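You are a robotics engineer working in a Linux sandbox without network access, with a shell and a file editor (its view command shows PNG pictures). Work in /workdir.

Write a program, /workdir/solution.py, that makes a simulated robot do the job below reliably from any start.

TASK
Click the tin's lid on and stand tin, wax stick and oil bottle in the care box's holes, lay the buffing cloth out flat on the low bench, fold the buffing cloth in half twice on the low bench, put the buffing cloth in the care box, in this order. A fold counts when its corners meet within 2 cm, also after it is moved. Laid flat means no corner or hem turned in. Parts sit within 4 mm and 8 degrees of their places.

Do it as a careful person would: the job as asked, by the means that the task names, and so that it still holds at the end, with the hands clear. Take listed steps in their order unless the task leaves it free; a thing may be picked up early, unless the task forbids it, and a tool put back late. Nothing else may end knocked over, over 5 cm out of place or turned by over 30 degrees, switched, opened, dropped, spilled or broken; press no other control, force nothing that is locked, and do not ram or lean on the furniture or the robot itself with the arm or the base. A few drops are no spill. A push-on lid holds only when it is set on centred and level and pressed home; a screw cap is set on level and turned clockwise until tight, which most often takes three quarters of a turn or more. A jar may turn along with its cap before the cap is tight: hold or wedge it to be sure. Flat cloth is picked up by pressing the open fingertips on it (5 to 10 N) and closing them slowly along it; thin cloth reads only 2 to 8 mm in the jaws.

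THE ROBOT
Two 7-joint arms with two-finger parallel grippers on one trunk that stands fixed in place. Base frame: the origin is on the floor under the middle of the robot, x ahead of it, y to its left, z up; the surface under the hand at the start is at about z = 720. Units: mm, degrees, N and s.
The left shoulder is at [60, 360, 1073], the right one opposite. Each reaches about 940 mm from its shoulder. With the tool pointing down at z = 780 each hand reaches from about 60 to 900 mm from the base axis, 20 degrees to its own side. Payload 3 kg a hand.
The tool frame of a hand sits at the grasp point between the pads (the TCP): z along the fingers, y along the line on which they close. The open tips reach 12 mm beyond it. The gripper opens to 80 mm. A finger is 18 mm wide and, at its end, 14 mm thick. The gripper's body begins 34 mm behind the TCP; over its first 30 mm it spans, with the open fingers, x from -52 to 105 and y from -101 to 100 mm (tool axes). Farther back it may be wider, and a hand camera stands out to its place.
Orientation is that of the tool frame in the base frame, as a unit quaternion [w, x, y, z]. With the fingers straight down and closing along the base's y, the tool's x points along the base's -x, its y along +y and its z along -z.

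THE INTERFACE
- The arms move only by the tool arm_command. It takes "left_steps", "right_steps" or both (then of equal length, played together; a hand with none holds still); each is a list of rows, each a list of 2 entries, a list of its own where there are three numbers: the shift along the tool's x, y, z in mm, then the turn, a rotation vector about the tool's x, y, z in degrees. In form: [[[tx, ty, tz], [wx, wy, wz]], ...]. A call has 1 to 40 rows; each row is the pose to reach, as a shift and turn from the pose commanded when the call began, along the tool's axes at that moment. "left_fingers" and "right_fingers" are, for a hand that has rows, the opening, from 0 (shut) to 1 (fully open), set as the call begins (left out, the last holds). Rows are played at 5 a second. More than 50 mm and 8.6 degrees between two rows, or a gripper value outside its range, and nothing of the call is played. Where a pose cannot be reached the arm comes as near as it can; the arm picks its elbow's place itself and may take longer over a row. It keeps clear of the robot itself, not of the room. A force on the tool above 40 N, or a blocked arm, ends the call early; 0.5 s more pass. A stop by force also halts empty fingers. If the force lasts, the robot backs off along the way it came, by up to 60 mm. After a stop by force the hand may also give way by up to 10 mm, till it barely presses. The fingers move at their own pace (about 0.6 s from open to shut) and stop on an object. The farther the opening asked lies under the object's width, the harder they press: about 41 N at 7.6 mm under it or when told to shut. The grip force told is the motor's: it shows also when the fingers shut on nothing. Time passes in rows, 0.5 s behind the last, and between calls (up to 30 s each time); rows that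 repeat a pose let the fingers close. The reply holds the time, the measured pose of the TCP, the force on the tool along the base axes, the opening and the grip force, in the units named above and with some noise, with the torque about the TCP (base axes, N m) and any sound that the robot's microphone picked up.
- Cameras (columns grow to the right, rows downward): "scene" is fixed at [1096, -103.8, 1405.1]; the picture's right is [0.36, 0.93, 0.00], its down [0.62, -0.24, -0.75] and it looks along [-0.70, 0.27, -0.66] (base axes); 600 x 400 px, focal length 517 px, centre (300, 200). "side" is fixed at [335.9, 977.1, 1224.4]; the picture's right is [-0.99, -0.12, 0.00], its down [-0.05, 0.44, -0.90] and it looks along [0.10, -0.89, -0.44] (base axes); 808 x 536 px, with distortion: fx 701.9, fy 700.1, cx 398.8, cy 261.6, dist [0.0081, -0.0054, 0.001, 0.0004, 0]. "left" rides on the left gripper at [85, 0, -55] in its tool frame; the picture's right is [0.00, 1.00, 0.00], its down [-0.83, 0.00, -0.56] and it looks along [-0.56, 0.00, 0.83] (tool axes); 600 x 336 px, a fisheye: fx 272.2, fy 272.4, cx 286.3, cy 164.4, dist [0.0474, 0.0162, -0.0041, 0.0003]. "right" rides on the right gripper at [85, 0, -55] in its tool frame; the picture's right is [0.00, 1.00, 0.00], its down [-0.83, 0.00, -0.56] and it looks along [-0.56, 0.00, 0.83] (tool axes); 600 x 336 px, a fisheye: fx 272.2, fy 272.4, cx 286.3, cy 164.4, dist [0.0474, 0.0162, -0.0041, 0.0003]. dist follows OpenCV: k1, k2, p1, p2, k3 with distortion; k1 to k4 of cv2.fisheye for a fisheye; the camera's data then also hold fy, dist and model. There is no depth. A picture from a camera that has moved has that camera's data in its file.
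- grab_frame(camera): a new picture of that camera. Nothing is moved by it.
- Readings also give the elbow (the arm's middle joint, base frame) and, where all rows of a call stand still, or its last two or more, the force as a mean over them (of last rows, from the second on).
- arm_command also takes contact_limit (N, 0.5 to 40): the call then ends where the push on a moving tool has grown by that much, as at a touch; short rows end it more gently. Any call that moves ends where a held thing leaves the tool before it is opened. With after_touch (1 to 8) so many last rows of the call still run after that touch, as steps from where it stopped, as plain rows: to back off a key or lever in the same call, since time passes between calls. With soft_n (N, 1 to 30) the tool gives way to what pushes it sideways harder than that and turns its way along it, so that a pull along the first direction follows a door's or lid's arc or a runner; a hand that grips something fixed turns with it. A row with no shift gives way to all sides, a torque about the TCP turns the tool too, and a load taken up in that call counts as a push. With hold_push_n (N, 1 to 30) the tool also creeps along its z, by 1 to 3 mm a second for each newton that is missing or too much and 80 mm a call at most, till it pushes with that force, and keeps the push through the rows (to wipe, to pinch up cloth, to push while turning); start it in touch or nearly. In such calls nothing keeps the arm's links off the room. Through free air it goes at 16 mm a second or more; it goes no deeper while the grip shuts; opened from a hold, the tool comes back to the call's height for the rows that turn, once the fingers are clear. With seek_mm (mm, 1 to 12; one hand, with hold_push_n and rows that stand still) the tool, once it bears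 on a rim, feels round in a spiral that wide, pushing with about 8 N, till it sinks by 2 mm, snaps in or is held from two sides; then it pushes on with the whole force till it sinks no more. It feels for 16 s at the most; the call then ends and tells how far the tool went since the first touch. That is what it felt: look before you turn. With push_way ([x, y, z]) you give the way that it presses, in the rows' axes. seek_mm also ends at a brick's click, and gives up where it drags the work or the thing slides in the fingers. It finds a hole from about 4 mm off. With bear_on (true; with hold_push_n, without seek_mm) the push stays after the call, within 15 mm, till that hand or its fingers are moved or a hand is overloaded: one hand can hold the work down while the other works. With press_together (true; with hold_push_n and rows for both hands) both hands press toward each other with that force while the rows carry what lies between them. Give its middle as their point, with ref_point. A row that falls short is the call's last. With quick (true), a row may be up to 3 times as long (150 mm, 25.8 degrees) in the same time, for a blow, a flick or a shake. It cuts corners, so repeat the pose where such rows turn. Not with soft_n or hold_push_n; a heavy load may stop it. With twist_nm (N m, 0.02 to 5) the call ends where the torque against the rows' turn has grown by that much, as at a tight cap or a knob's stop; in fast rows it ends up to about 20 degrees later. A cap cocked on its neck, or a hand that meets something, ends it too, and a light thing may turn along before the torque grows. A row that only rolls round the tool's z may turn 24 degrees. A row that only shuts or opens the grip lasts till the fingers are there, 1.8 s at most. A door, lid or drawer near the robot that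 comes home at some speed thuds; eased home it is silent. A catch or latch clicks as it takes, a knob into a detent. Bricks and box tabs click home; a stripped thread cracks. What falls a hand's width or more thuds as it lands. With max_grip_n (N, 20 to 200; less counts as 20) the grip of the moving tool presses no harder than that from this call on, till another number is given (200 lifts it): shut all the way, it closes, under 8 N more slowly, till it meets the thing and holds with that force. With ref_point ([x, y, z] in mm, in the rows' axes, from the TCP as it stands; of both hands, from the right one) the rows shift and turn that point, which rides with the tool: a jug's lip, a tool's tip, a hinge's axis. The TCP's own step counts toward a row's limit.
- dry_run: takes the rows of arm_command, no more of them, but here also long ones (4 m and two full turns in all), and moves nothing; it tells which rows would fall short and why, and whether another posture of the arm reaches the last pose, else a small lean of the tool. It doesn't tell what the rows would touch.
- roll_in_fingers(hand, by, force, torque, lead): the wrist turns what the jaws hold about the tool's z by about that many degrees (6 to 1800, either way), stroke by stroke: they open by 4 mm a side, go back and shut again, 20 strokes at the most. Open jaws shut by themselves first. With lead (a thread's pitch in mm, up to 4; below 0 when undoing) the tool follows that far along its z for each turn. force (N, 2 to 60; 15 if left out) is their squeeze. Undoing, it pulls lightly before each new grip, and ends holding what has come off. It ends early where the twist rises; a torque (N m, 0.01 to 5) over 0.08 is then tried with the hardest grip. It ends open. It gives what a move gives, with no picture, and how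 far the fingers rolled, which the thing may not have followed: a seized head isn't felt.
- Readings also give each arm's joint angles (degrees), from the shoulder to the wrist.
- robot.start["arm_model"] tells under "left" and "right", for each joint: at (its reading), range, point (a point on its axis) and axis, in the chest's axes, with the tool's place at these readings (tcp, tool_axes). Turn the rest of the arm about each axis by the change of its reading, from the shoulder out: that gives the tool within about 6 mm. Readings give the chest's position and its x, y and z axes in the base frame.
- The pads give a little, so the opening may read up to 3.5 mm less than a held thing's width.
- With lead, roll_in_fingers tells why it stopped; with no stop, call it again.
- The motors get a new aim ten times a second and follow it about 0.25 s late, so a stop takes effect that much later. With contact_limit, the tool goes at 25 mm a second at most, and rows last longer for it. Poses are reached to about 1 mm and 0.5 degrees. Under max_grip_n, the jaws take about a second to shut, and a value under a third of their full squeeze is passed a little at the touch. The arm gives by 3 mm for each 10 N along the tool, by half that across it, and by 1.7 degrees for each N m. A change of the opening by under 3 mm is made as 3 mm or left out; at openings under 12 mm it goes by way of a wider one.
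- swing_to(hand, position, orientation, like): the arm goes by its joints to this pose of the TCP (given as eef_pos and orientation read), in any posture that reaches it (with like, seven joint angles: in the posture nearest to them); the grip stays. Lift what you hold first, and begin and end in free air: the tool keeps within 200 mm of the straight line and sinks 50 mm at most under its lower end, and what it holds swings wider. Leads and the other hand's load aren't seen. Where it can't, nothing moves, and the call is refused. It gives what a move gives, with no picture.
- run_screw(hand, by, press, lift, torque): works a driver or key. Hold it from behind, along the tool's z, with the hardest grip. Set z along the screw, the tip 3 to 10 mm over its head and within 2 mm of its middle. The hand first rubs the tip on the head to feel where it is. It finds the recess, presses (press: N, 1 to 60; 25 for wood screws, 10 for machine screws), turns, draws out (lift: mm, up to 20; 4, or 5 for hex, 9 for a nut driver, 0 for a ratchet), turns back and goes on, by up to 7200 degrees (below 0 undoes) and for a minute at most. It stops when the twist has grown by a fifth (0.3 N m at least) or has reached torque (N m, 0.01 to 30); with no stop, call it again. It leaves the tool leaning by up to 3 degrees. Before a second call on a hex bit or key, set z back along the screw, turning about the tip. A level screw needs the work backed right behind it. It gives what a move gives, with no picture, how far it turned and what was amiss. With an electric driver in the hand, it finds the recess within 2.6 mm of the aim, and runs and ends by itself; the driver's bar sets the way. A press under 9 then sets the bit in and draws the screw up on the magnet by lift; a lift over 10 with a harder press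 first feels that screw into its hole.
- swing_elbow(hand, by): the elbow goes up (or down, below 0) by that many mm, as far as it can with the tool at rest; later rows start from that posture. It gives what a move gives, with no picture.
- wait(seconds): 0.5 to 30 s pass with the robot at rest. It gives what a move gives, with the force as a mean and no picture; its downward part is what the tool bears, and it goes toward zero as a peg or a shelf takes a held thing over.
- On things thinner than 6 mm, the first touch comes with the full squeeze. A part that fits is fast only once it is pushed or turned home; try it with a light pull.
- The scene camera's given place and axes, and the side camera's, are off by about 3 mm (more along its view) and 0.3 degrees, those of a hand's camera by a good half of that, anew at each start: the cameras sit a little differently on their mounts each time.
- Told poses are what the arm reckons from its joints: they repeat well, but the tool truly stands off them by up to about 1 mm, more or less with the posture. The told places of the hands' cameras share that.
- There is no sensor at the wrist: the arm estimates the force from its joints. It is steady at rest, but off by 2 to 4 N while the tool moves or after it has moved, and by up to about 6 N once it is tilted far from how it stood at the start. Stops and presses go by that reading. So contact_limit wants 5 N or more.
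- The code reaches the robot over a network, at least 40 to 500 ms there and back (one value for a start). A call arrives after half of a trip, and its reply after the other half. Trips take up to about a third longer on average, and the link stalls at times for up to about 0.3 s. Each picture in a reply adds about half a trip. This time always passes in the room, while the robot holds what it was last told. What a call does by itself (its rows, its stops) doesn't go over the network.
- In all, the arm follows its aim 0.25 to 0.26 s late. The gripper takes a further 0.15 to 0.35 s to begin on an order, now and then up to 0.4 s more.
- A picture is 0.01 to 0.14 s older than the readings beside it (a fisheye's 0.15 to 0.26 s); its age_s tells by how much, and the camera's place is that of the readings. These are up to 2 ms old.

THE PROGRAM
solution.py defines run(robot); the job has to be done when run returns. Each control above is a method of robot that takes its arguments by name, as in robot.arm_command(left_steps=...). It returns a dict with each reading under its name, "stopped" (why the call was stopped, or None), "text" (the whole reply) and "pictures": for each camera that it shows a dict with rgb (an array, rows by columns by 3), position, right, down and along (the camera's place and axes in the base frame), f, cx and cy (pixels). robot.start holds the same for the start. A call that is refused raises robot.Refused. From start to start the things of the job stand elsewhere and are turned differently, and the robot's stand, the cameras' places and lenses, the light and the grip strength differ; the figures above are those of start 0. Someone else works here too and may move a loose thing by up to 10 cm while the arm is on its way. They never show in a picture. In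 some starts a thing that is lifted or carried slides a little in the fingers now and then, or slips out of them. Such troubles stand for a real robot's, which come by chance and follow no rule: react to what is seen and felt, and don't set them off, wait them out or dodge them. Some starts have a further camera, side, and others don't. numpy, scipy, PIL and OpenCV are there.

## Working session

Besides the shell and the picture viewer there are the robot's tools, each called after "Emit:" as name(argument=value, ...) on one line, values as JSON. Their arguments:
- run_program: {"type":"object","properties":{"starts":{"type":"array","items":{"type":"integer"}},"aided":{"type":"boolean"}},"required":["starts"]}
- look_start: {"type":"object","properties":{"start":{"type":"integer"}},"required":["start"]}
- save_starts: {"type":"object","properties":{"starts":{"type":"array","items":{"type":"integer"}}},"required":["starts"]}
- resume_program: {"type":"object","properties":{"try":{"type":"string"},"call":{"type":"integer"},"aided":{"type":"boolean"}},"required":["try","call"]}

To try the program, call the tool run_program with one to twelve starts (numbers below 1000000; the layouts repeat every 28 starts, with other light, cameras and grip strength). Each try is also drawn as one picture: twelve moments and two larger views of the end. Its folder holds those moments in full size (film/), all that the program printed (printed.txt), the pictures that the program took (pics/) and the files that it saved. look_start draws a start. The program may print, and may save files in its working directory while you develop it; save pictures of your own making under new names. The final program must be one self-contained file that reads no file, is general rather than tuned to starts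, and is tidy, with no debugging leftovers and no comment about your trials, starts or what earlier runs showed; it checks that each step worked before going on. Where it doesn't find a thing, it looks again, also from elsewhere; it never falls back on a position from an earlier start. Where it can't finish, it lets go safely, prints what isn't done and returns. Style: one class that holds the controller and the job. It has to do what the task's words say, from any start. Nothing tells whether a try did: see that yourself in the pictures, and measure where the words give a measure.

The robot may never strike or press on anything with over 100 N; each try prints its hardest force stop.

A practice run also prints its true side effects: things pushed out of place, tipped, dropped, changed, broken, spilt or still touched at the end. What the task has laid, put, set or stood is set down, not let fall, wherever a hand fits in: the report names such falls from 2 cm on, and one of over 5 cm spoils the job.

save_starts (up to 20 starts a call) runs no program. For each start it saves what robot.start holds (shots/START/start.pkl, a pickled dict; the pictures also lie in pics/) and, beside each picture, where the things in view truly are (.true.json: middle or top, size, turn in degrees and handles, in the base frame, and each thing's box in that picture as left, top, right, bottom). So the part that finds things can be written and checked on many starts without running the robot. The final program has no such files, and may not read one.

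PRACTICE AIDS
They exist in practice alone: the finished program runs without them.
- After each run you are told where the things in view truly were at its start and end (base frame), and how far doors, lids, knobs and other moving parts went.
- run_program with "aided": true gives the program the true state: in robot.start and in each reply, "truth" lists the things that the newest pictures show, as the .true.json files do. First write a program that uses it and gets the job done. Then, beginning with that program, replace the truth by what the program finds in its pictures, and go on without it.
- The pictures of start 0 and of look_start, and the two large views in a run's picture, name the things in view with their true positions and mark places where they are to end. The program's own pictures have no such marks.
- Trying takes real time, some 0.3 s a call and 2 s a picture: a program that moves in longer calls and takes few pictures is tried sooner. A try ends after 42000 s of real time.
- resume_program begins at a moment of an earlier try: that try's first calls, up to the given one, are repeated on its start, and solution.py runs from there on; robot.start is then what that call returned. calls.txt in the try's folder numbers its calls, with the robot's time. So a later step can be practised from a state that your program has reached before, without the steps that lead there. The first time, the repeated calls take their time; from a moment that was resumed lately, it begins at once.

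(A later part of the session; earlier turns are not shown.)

View /workdir/dev/scene_0.png

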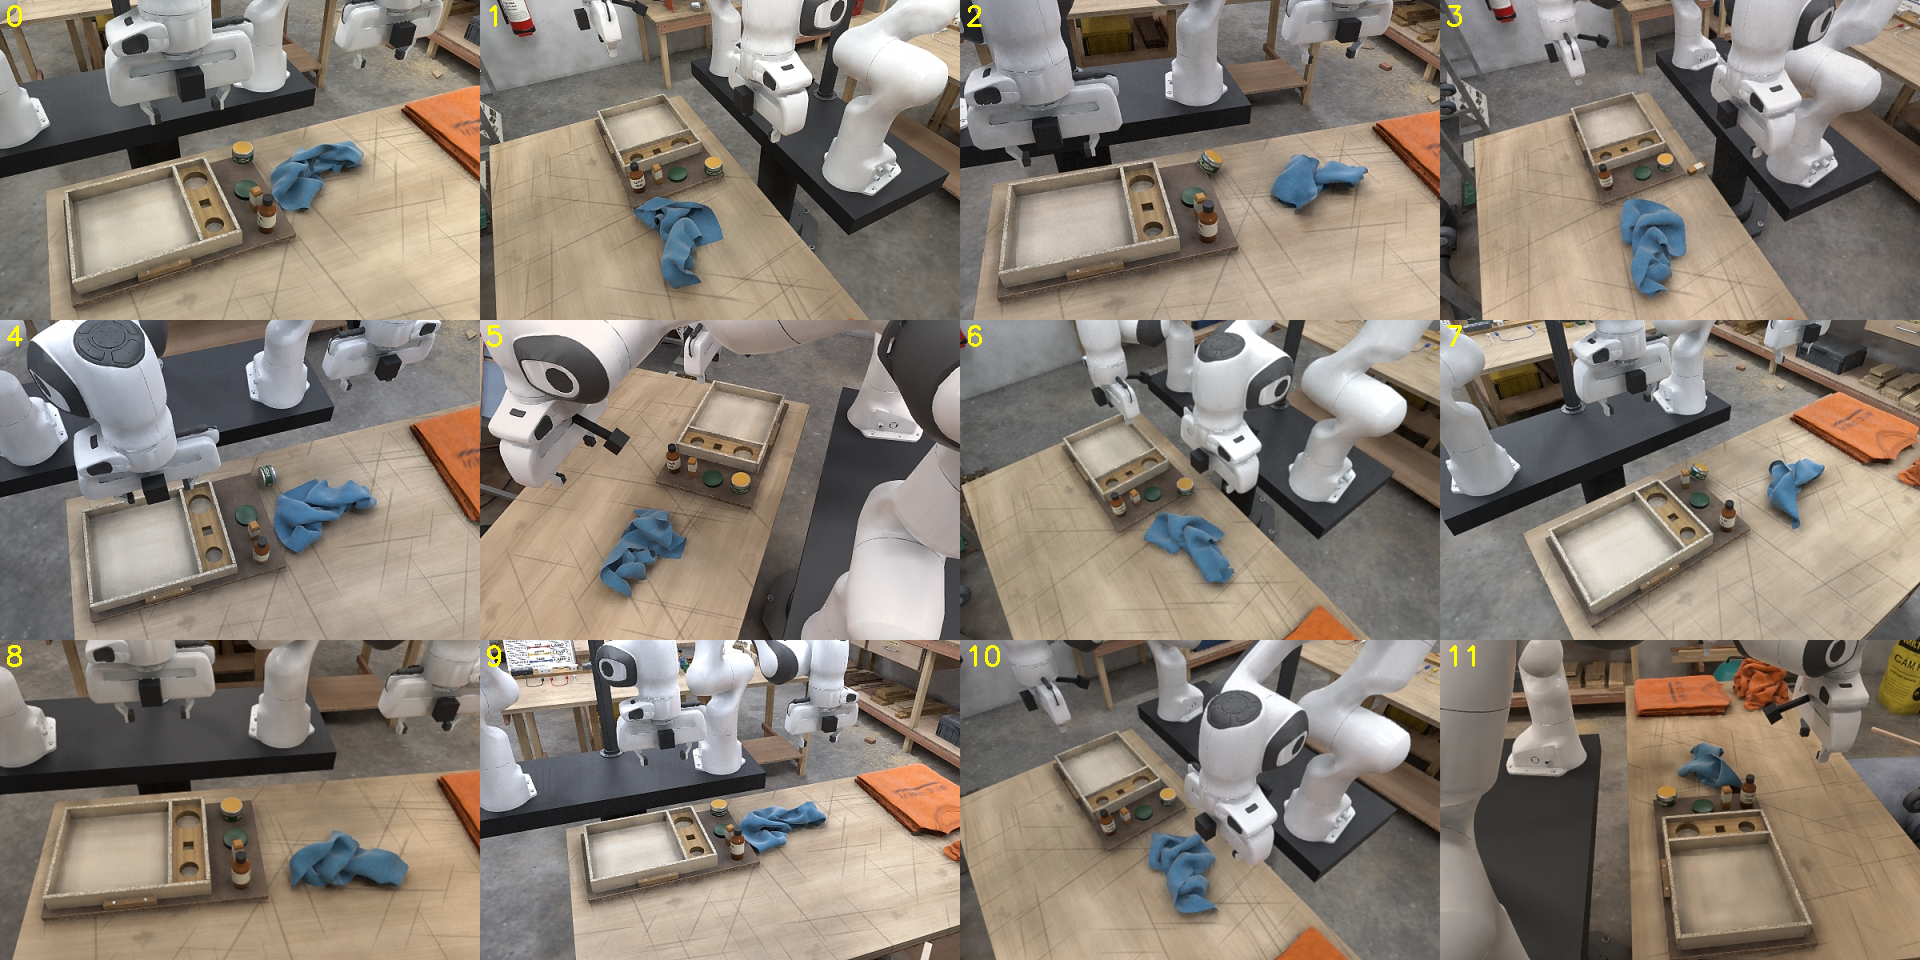

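View /workdir/dev/scene_1.png

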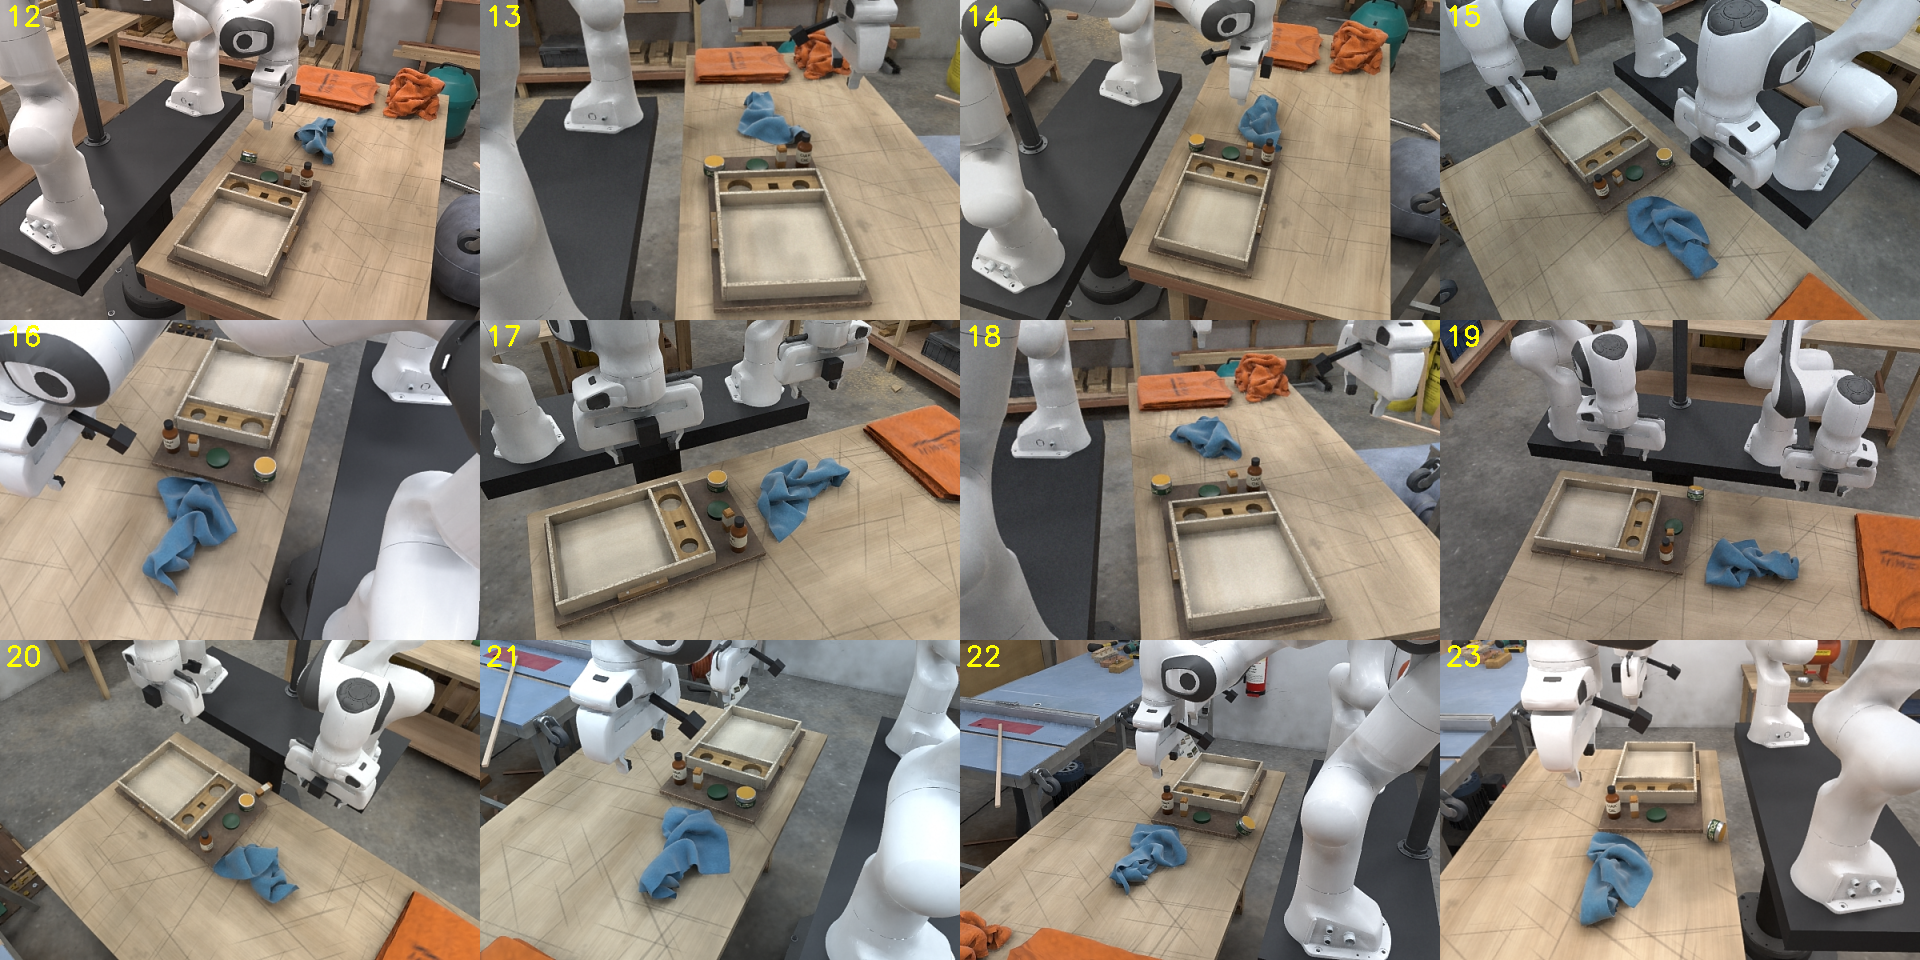

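Emit:
look_start(start=4)

```text
clock: 0.0
left_eef_pos: [378.1, 404.7, 1055.7]
left_orientation: [-0.001, -0.003, 1.0, 0.001]
left_contact_force: [0.0, 0.0, 0.0]
left_torque: [0.0, 0.0, 0.0]
left_opening: 79.9
left_grasp_force: 0.1
left_joint angles: [-9.6, -41.2, 1.6, 158.4, 1.0, 62.9, -8.5]
left_elbow: [-82.9, 333.1, 1365.2]
right_eef_pos: [523.4, -36.4, 1069.4]
right_orientation: [0.0, 0.0, 1.0, 0.0]
right_contact_force: [0.0, 0.0, 0.0]
right_torque: [0.0, 0.0, 0.0]
right_opening: 79.9
right_grasp_force: 0.0
right_joint angles: [31.0, 3.1, 4.0, 114.9, -0.2, 62.0, 35.1]
right_elbow: [141.8, -304.0, 1384.0]
chest position: [0.0, -0.1, 1072.9]
chest axes: [[1.0, -0.0002, 0.0], [0.0002, 1.0, 0.0], [0.0, 0.0, 1.0]]
pictures: runs/003_start4/pics/000_scene.png, runs/003_start4/pics/000_right.png, runs/003_start4/pics/000_left.png, runs/003_start4/pics/000_side.png
```

```bash
cd /workdir; cat > dev/base0.py <<'E'
import time
import numpy as np, cv2
from scipy.spatial.transform import Rotation as Rot

DOWN = np.diag([-1.0, 1.0, -1.0])

def rz(d): return Rot.from_euler('z', d, degrees=True).as_matrix()
def ry(d): return Rot.from_euler('y', d, degrees=True).as_matrix()
def rx(d): return Rot.from_euler('x', d, degrees=True).as_matrix()
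def q2m(q): return Rot.from_quat([q[1], q[2], q[3], q[0]]).as_matrix()
def m2q(m):
    x, y, z, w = Rot.from_matrix(m).as_quat(); return [float(w), float(x), float(y), float(z)]

class Ctl:
    def __init__(s, robot):
        s.robot = robot; s.last = robot.start
        s.cmd = {h: s.pose(h) for h in ('left', 'right')}
    def pose(s, h):
        return np.array(s.last[h + '_eef_pos'], float), q2m(s.last[h + '_orientation'])
    def rows(s, h, path):
        p0, r0 = s.cmd[h]
        return [[(r0.T @ (p - p0)).tolist(), Rot.from_matrix(r0.T @ r).as_rotvec(degrees=True).tolist()] for p, r in path]
    def go(s, goals, step=40, turn=7.5, fingers=None, hold=0, **kw):
        n = 1
        goals = {h: (np.array(p, float), s.cmd[h][1] if r is None else r) for h, (p, r) in goals.items()}
        for h, (p, r) in goals.items():
            p0, r0 = s.cmd[h]
            n = max(n, int(np.ceil(np.linalg.norm(p - p0) / step)), int(np.ceil(np.degrees(Rot.from_matrix(r0.T @ r).magnitude()) / turn)))
        paths = {}
        for h, (p, r) in goals.items():
            p0, r0 = s.cmd[h]; rv = Rot.from_matrix(r0.T @ r).as_rotvec()
            paths[h] = [(p0 + (p - p0) * t, r0 @ Rot.from_rotvec(rv * t).as_matrix()) for t in np.arange(1, n + 1) / n] + [(p, r)] * hold
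        return s.play(paths, fingers, **kw)
    def play(s, paths, fingers=None, **kw):
        n = len(next(iter(paths.values())))
        for i in range(0, n, 40):
            a = {h + '_steps': s.rows(h, p[i:i + 40]) for h, p in paths.items()}
            for h, f in (fingers or {}).items(): a[h + '_fingers'] = f
            t = time.time()
            s.last = s.robot.arm_command(**a, **kw)
            for h, p in paths.items():
                s.cmd[h] = p[min(i + 39, n - 1)]
                err = s.pose(h)[0] - s.cmd[h][0]
                print(f'  {h} t={s.last["clock"]} real={time.time()-t:.1f} n={n} at {s.pose(h)[0]} err {err.round(1)} ang {np.degrees(Rot.from_matrix(s.pose(h)[1].T@s.cmd[h][1]).magnitude()):.2f} F {s.last[h+"_contact_force"]} open {s.last[h+"_opening"]} g {s.last[h+"_grasp_force"]} J {s.last[h+"_joint angles"]} stop {s.last["stopped"]}')
                if s.last['stopped'] or 'hold_push_n' in kw: s.cmd[h] = s.pose(h)
            if s.last['stopped']: break
        return s.last
    def grab(s, cam):
        t = time.time()
        r = s.robot.grab_frame(camera=cam)
        print(f'  grab {cam} real={time.time()-t:.1f}')
        s.truth = r.get('truth')
        return r['pictures'][cam]
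    def look_pose(s, cam_pos, yaw=0, pitch=34):
        R = rz(yaw) @ ry(pitch) @ DOWN
        return np.array(cam_pos, float) - R @ np.array([85, 0, -55.0]), R
    def thing(s, name, truth=None):
        for t in truth or s.truth:
            if t['name'] == name and 'centre' in t: return t
E
cat > dev/t1.py <<'E'
def run(robot):
    c = Ctl(robot)
    print([m for m in dir(robot) if not m.startswith('_')])
    tr = robot.start['truth']; print(tr)
    c.truth = tr['things'] if isinstance(tr, dict) else tr
    box = np.array(c.thing('care box')['centre']); cl = np.array(c.thing('buffing cloth')['centre'])
    r = c.go({'left': c.look_pose([cl[0], cl[1]+50, 1080]), 'right': c.look_pose([box[0], box[1] + 100, 1100])})
    print(r['text'], list(r), list(r['pictures']))
    r = robot.grab_frame(camera='left'); print(r['text'], list(r)); c.grab('right')
    c.go({'left': c.look_pose([cl[0], cl[1]+150, 1080])})
    c.go({'right': c.look_pose([box[0], box[1] + 150, 980])})
    c.grab('right')
    c.go({'right': c.look_pose([box[0]-200, box[1] + 180, 920], pitch=0)})
    c.grab('right')
    c.go({'right': c.look_pose([box[0], box[1], 1100])})
    c.go({'left': c.look_pose([cl[0], cl[1], 960])})
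    c.grab('left')
    r = robot.wait(seconds=5); print(r['text'])
E
cat dev/base0.py dev/t1.py > solution.py
```

```text
(no output)
```

Emit:
run_program(starts=[0], aided=true)

```text
start 0: the program ran to its end; ended at 20 s after 12 calls; force stops 0; side effects: none; picture: runs/004_start0/film.png
truly, at the start (base frame, mm): polish tin middle [378.0, 172.0, 754.0], turned -50.0 degrees; wax stick middle [545.0, 138.0, 768.0], turned -82.0 degrees; oil bottle middle [600.0, 138.0, 783.0], turned -90.0 degrees; polish lid middle [488.0, 138.0, 743.0], turned -90.0 degrees; buffing cloth middle [473.0, 325.0, 741.0], its own corners [[433.0, 428.0, 721.0], [475.0, 312.0, 721.0], [546.0, 234.0, 721.0], [396.0, 324.0, 721.0]], 22% lying open; low bench top [633.0, 340.0, 720.0], turned -90.0 degrees; care box top [500.0, -119.0, 743.0], turned -90.0 degrees; care box middle [500.0, -80.0, 757.0], turned -90.0 degrees; care kit board middle [500.0, -30.0, 735.0], turned -90.0 degrees
truly, at the end (base frame, mm): polish tin middle [378.0, 172.0, 754.0], turned -50.0 degrees; wax stick middle [545.0, 138.0, 768.0], turned -82.0 degrees; oil bottle middle [600.0, 138.0, 783.0], turned -90.0 degrees; polish lid middle [488.0, 138.0, 743.0], turned -90.0 degrees; buffing cloth middle [473.0, 325.0, 741.0], its own corners [[433.0, 428.0, 721.0], [475.0, 312.0, 721.0], [546.0, 234.0, 721.0], [396.0, 324.0, 721.0]], 22% lying open; low bench top [633.0, 340.0, 720.0], turned -90.0 degrees; care box top [500.0, -119.0, 743.0], turned -90.0 degrees; care box middle [500.0, -80.0, 757.0], turned -90.0 degrees; care kit board middle [500.0, -30.0, 735.0], turned -90.0 degrees
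89.8]
left joints allow a turn about the tool's z of: [210.0, -120.0]
right joints allow a turn about the tool's z of: [90.0, -280.0]
chest position: [0.3, -0.1, 1072.9]
chest axes: [[1.0, -0.0001, -0.0002], [0.0001, 1.0, 0.0], [0.0002, 0.0, 1.0]] ['stopped', 'text', 'clock', 'left_eef_pos', 'left_orientation', 'left_contact_force', 'left_torque', 'left_opening', 'left_grasp_force', 'left_joint angles', 'left_elbow', 'right_eef_pos', 'right_orientation', 'right_contact_force', 'right_torque', 'right_opening', 'right_grasp_force', 'right_joint angles', 'right_elbow', "left joints allow a turn about the tool's z of", "right joints allow a turn about the tool's z of", 'chest position', 'chest axes', 'truth', 'pictures'] []
taken ['stopped', 'text', 'taken', 'truth', 'pictures']
  grab right real=3.0
  left t=4.4 real=3.5 n=3 at [512.7 475.2 987. ] err [-0.   0.2  0.1] ang 0.14 F [-0.4, 1.1, -1.3] open 80.0 g 0.1 J [-11.9, 12.2, 0.4, 113.6, -6.4, 87.9, -9.4] stop None
  right t=6.0 real=3.5 n=4 at [539.7  70.  887.1] err [-0.   0.   0.2] ang 0.30 F [-2.5, -0.2, 0.8] open 80.0 g 0.0 J [29.6, 47.1, 9.0, 74.6, 13.5, 86.6, 33.1] stop None
  grab right real=2.5
  right t=8.4 real=5.0 n=5 at [384.8  99.3 865.1] err [-0.2 -0.7  0.1] ang 0.20 F [0.4, 0.1, 0.4] open 80.0 g 0.0 J [49.4, 20.5, 5.3, 124.8, -3.3, 34.8, 57.1] stop None
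  grab right real=2.0
  right t=11.2 real=5.1 n=7 at [ 539.9  -79.3 1007.9] err [0.2 0.7 1. ] ang 0.36 F [-1.7, -0.7, 0.5] open 80.0 g 0.1 J [23.4, 24.0, 1.9, 93.5, 13.4, 93.7, 22.4] stop None
  left t=13.1 real=4.4 n=5 at [512.2 324.9 866.7] err [-0.5 -0.1 -0.2] ang 0.30 F [-0.5, 2.7, 1.6] open 80.0 g 0.0 J [-3.0, 21.8, 6.9, 119.8, -0.4, 72.7, 4.4] stop None
  grab left real=2.1
clock: 19.4
left_eef_pos: [512.3, 325.3, 866.8]
left_orientation: [-0.293, 0.001, 0.956, 0.0]
left_contact_force: [-0.6, 1.8, 1.4]
left_mean force: [-0.63, 1.98, 1.35]
left_torque: [-0.2, -0.15, 0.27]
left_opening: 80.0
left_grasp_force: 0.1
left_joint angles: [-3.1, 21.7, 7.0, 119.9, -0.3, 72.5, 4.3]
left_elbow: [252.9, 360.9, 1336.1]
right_eef_pos: [539.7, -80.0, 1007.0]
right_orientation: [-0.292, 0.0, 0.956, 0.0]
right_contact_force: [-0.8, -0.2, -0.3]
right_mean force: [-0.94, 0.0, -0.16]
right_torque: [-0.1, -0.05, -0.01]
right_opening: 80.0
right_grasp_force: 0.1
right_joint angles: [23.5, 24.0, 1.9, 93.6, 13.2, 93.6, 22.6]
right_elbow: [245.9, -276.0, 1328.0]
chest position: [-0.0, -0.1, 1072.9]
chest axes: [[1.0, 0.0, 0.0], [0.0, 1.0, 0.0], [0.0, 0.0, 1.0]]
```

```bash
cd /workdir; ls -R runs/004_start0 | head -70; cat runs/004_start0/calls.txt; head -c 1500 runs/004_start0/printed.txt
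cat > dev/mont.py <<'E'
import sys,cv2,numpy as np,os
def mont(files,out,cols=2,scale=1.0):
    ims=[]
    for f in files:
        im=cv2.imread(f) if isinstance(f,str) else f
        if scale!=1: im=cv2.resize(im,None,fx=scale,fy=scale,interpolation=cv2.INTER_CUBIC if scale>1 else cv2.INTER_AREA)
        if isinstance(f,str): cv2.putText(im,os.path.basename(f)[:-4],(4,14),0,0.5,(0,255,255),1)
        ims.append(im)
    h=max(i.shape[0] for i in ims); w=max(i.shape[1] for i in ims)
    ims=[cv2.copyMakeBorder(i,0,h-i.shape[0],0,w-i.shape[1],cv2.BORDER_CONSTANT) for i in ims]
    while len(ims)%cols: ims.append(np.zeros_like(ims[0]))
    cv2.imwrite(out,np.vstack([np.hstack(ims[i:i+cols]) for i in range(0,len(ims),cols)]))
if __name__=='__main__':
    mont(sys.argv[3:],'/workdir/dev/m.png',int(sys.argv[1]),float(sys.argv[2]))
E
python3 dev/mont.py 2 1.5 $(ls runs/004_start0/pics/*.png | grep -v 000_)
```

```text
runs/004_start0:
calls.txt
film
film.png
pics
printed.txt
solution.py

runs/004_start0/film:
00_0s.png
01_0s.png
02_6s.png
03_6s.png
04_6s.png
05_11s.png
06_11s.png
07_19s.png
08_19s.png
09_19s.png
10_20s.png
11_20s.png

runs/004_start0/pics:
000_left.json
000_left.png
000_right.json
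000_right.png
000_scene.json
000_scene.png
000_side.json
000_side.png
002_left.json
002_left.png
003_right.json
003_right.png
007_right.json
007_right.png
009_right.json
009_right.png
013_left.json
013_left.png
1 1.9 s arm_command
2 2.2 s grab_frame
3 2.8 s grab_frame
4 4.4 s arm_command
5 6.0 s arm_command
6 6.4 s grab_frame
7 8.4 s arm_command
8 8.8 s grab_frame
9 11.2 s arm_command
10 13.1 s arm_command
11 13.4 s grab_frame
12 19.4 s wait
['Refused', 'start']
[{'name': 'polish tin', 'centre': [378.0, 172.0, 754.0], 'size': [52.0, 52.0, 34.0], 'yaw': -50.0, 'tilt': 0, 'foot_top_z': [737.0, 771.0]}, {'name': 'wax stick', 'centre': [545.0, 138.0, 768.0], 'size': [20.0, 20.0, 62.0], 'yaw': -82.0, 'tilt': 0, 'foot_top_z': [737.0, 799.0]}, {'name': 'oil bottle', 'centre': [600.0, 138.0, 783.0], 'size': [36.0, 36.0, 92.0], 'yaw': -90.0, 'tilt': 0, 'foot_top_z': [737.0, 829.0]}, {'name': 'polish lid', 'centre': [488.0, 138.0, 743.0], 'size': [55.0, 55.0, 12.0], 'yaw': -90.0, 'tilt': 0, 'foot_top_z': [737.0, 749.0]}, {'name': 'buffing cloth', 'centre': [473.0, 325.0, 741.0], 'corners': [[576.0, 234.0, 736.0], [476.0, 452.0, 744.0], [433.0, 428.0, 721.0], [455.0, 212.0, 721.0]], 'top_z': 788.0, 'own_corners': [[433.0, 428.0, 721.0], [475.0, 312.0, 721.0], [546.0, 234.0, 721.0], [396.0, 324.0, 721.0]], 'lies_open': 0.22}, {'name': 'low bench', 'top': [633.0, 340.0, 720.0], 'size': [1250.0, 655.0], 'yaw': -90.0}, {'name': 'care box', 'top': [500.0, -119.0, 743.0], 'size': [219.0, 222.0], 'yaw': -90.0}, {'name': 'care box', 'centre': [500.0, -80.0, 757.0], 'size': [315.0, 240.0, 40.0], 'yaw': -90.0, 'tilt': 0, 'foot_top_z': [737.0, 777.0]}, {'name': 'care kit board', 'centre': [500.0, -30.0, 735.0], 'size': [440.0, 270.0, 31.0], 'yaw': -90.0, 'tilt': 0, 'foot_top_z': [720.0, 751.0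]}]
  left t=1.9 real=4.0 n=5 at [513.4 374.7 986.7] err [ 0.7 -0.3 -0.2] ang 0.22 F [-0.4, 1.7, -0.4] open 80.0 g 0.1 J [-6.6, 10.5, 5.3, 115.9,
```

View /workdir/dev/m.png

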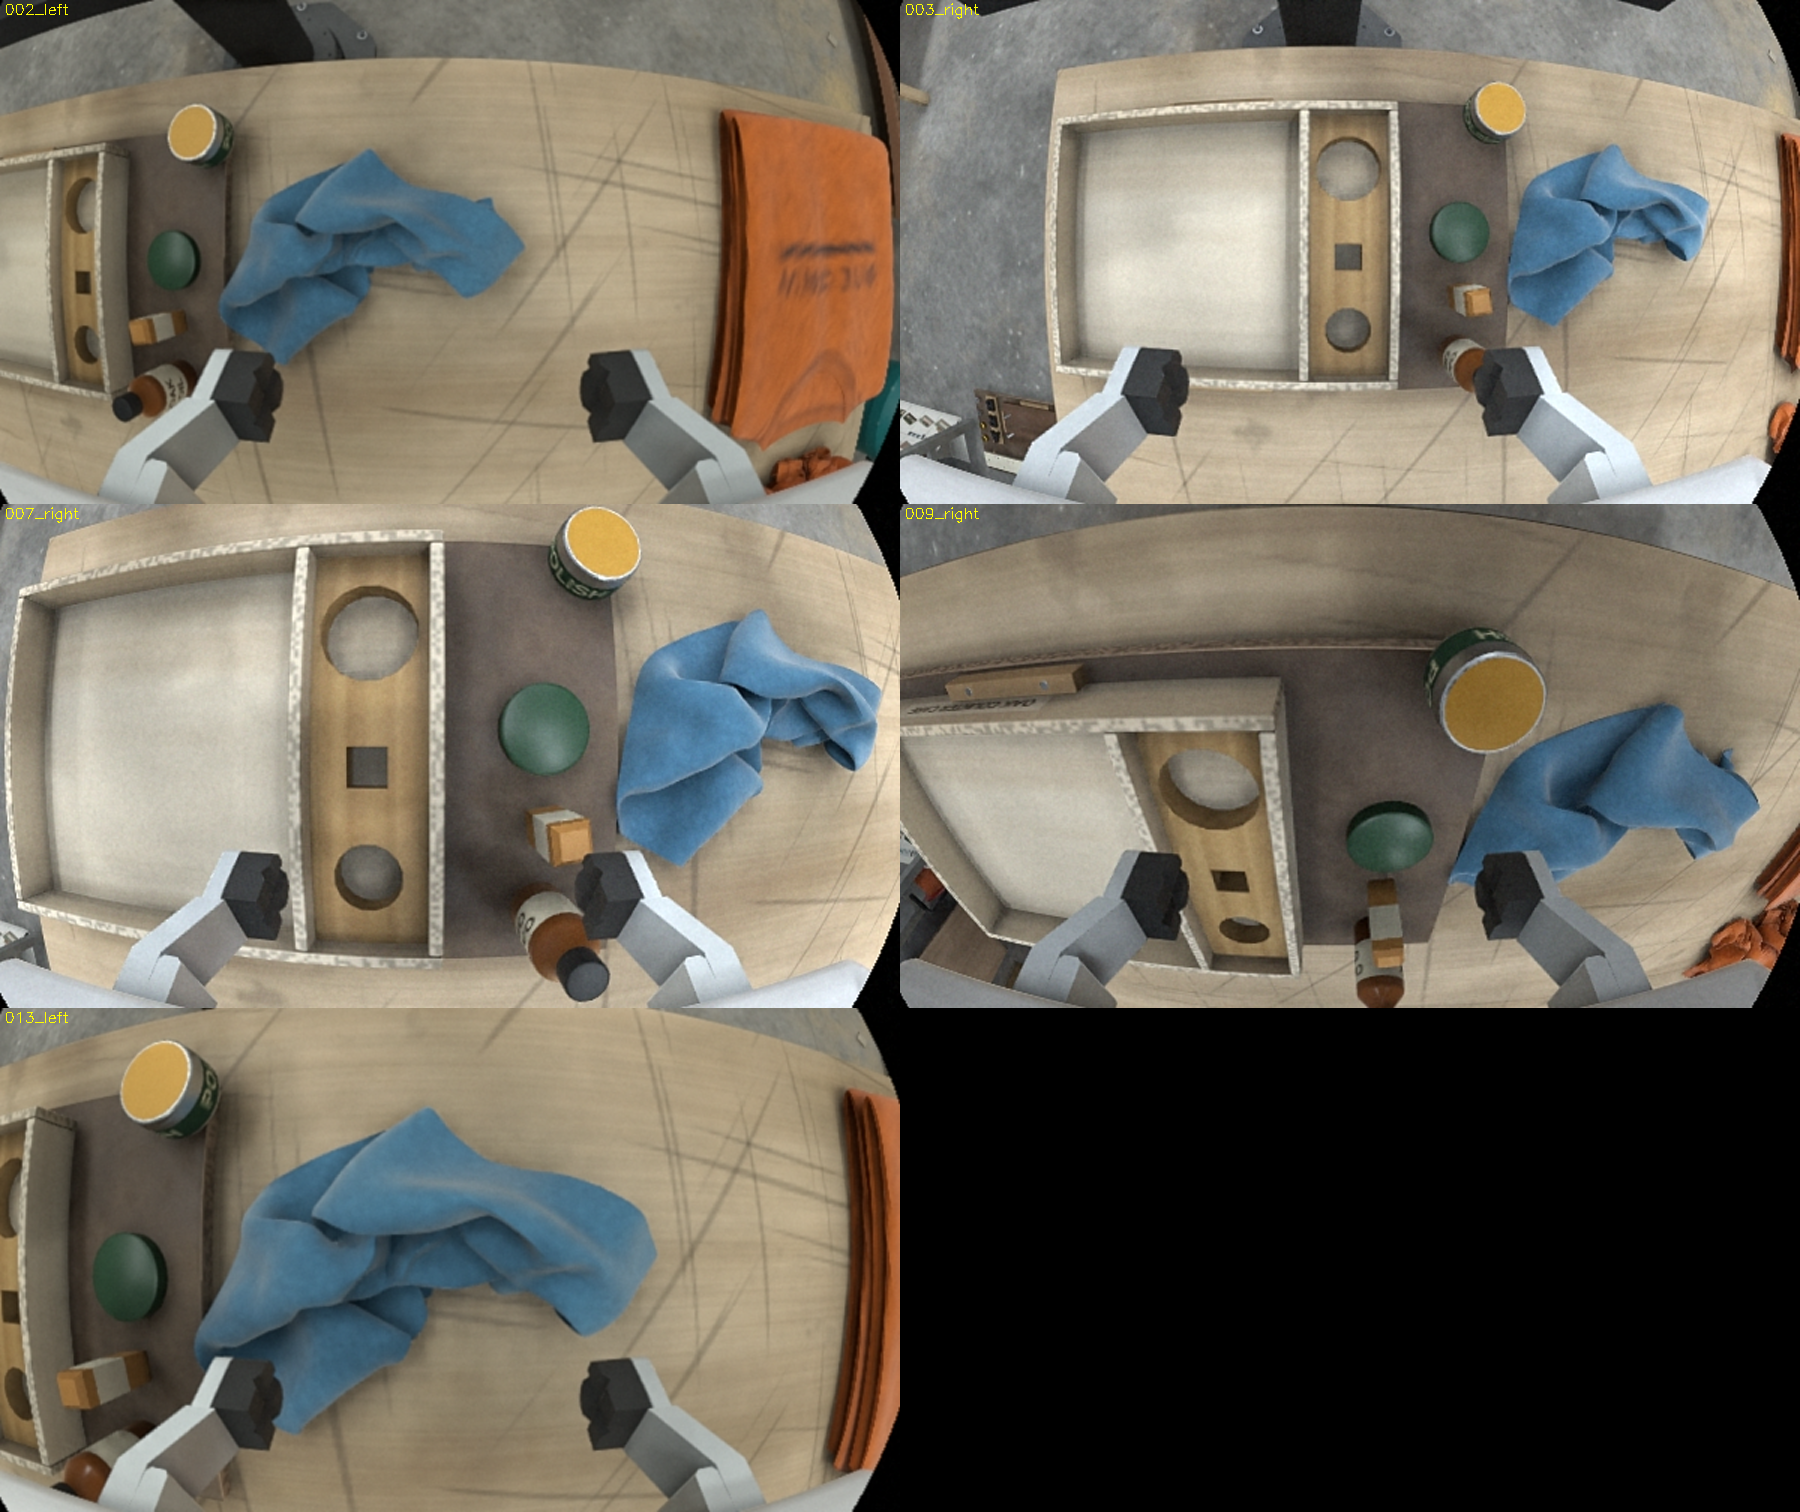

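```bash
cd /workdir; cat >> dev/base0.py <<'E'
    def corners(s, r=None):
        t = s.thing('buffing cloth', (r or s.last).get('truth'))
        if t: print('    cloth', t['own_corners'], 'top', t['top_z'], 'open', t['lies_open']); return np.array(t['own_corners'])
    def still(s, h, n, f=None, **kw):
        return s.play({h: [s.cmd[h]] * n}, None if f is None else {h: f}, **kw)
    def pinch(s, h, xy, R, opening=0.6, push=7, z0=720, **kw):
        s.go({h: ([xy[0], xy[1], 850], R)}, fingers={h: opening})
        s.go({h: ([xy[0], xy[1], z0 + 12 + 10], R)}, step=30)
        s.still(h, 6, hold_push_n=push)
        s.still(h, 8, 0, hold_push_n=push, **kw)
E
cat > dev/t2.py <<'E'
def run(robot):
    c = Ctl(robot); c.truth = robot.start['truth']
    box = np.array(c.thing('care box')['centre']); cl = np.array(c.thing('buffing cloth')['centre'])
    c.corners()
    c.pinch('left', cl[:2] + [0, 20], rz(0) @ DOWN)
    print(c.last['text'][:600])
    c.corners(); c.grab('left')
    p = c.cmd['left'][0].copy()
    c.go({'left': (p + [0, 0, 150], None)}, step=25); c.corners()
    c.go({'left': ([550, box[1] + 480, 1200], None)}, step=30, hold=3); c.corners()
    c.grab('side'); c.corners({'truth': c.truth})
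    c.still('left', 5); c.corners()
    c.grab('side'); c.corners({'truth': c.truth})
    c.grab('left')
    c.go({'left': ([380, box[1] + 480, 1100], None)}, step=30, hold=3); c.corners()
    c.go({'left': ([380, box[1] + 480, 1000], None)}, step=20); c.corners()
    c.go({'left': ([680, box[1] + 480, 745], None)}, step=20); c.corners()
    c.still('left', 5, 1)
    c.go({'left': c.look_pose([560, box[1] + 480, 1100])})
    c.grab('left'); c.corners({'truth': c.truth})
E
cat dev/base0.py dev/t2.py > solution.py
```

```text
(no output)
```

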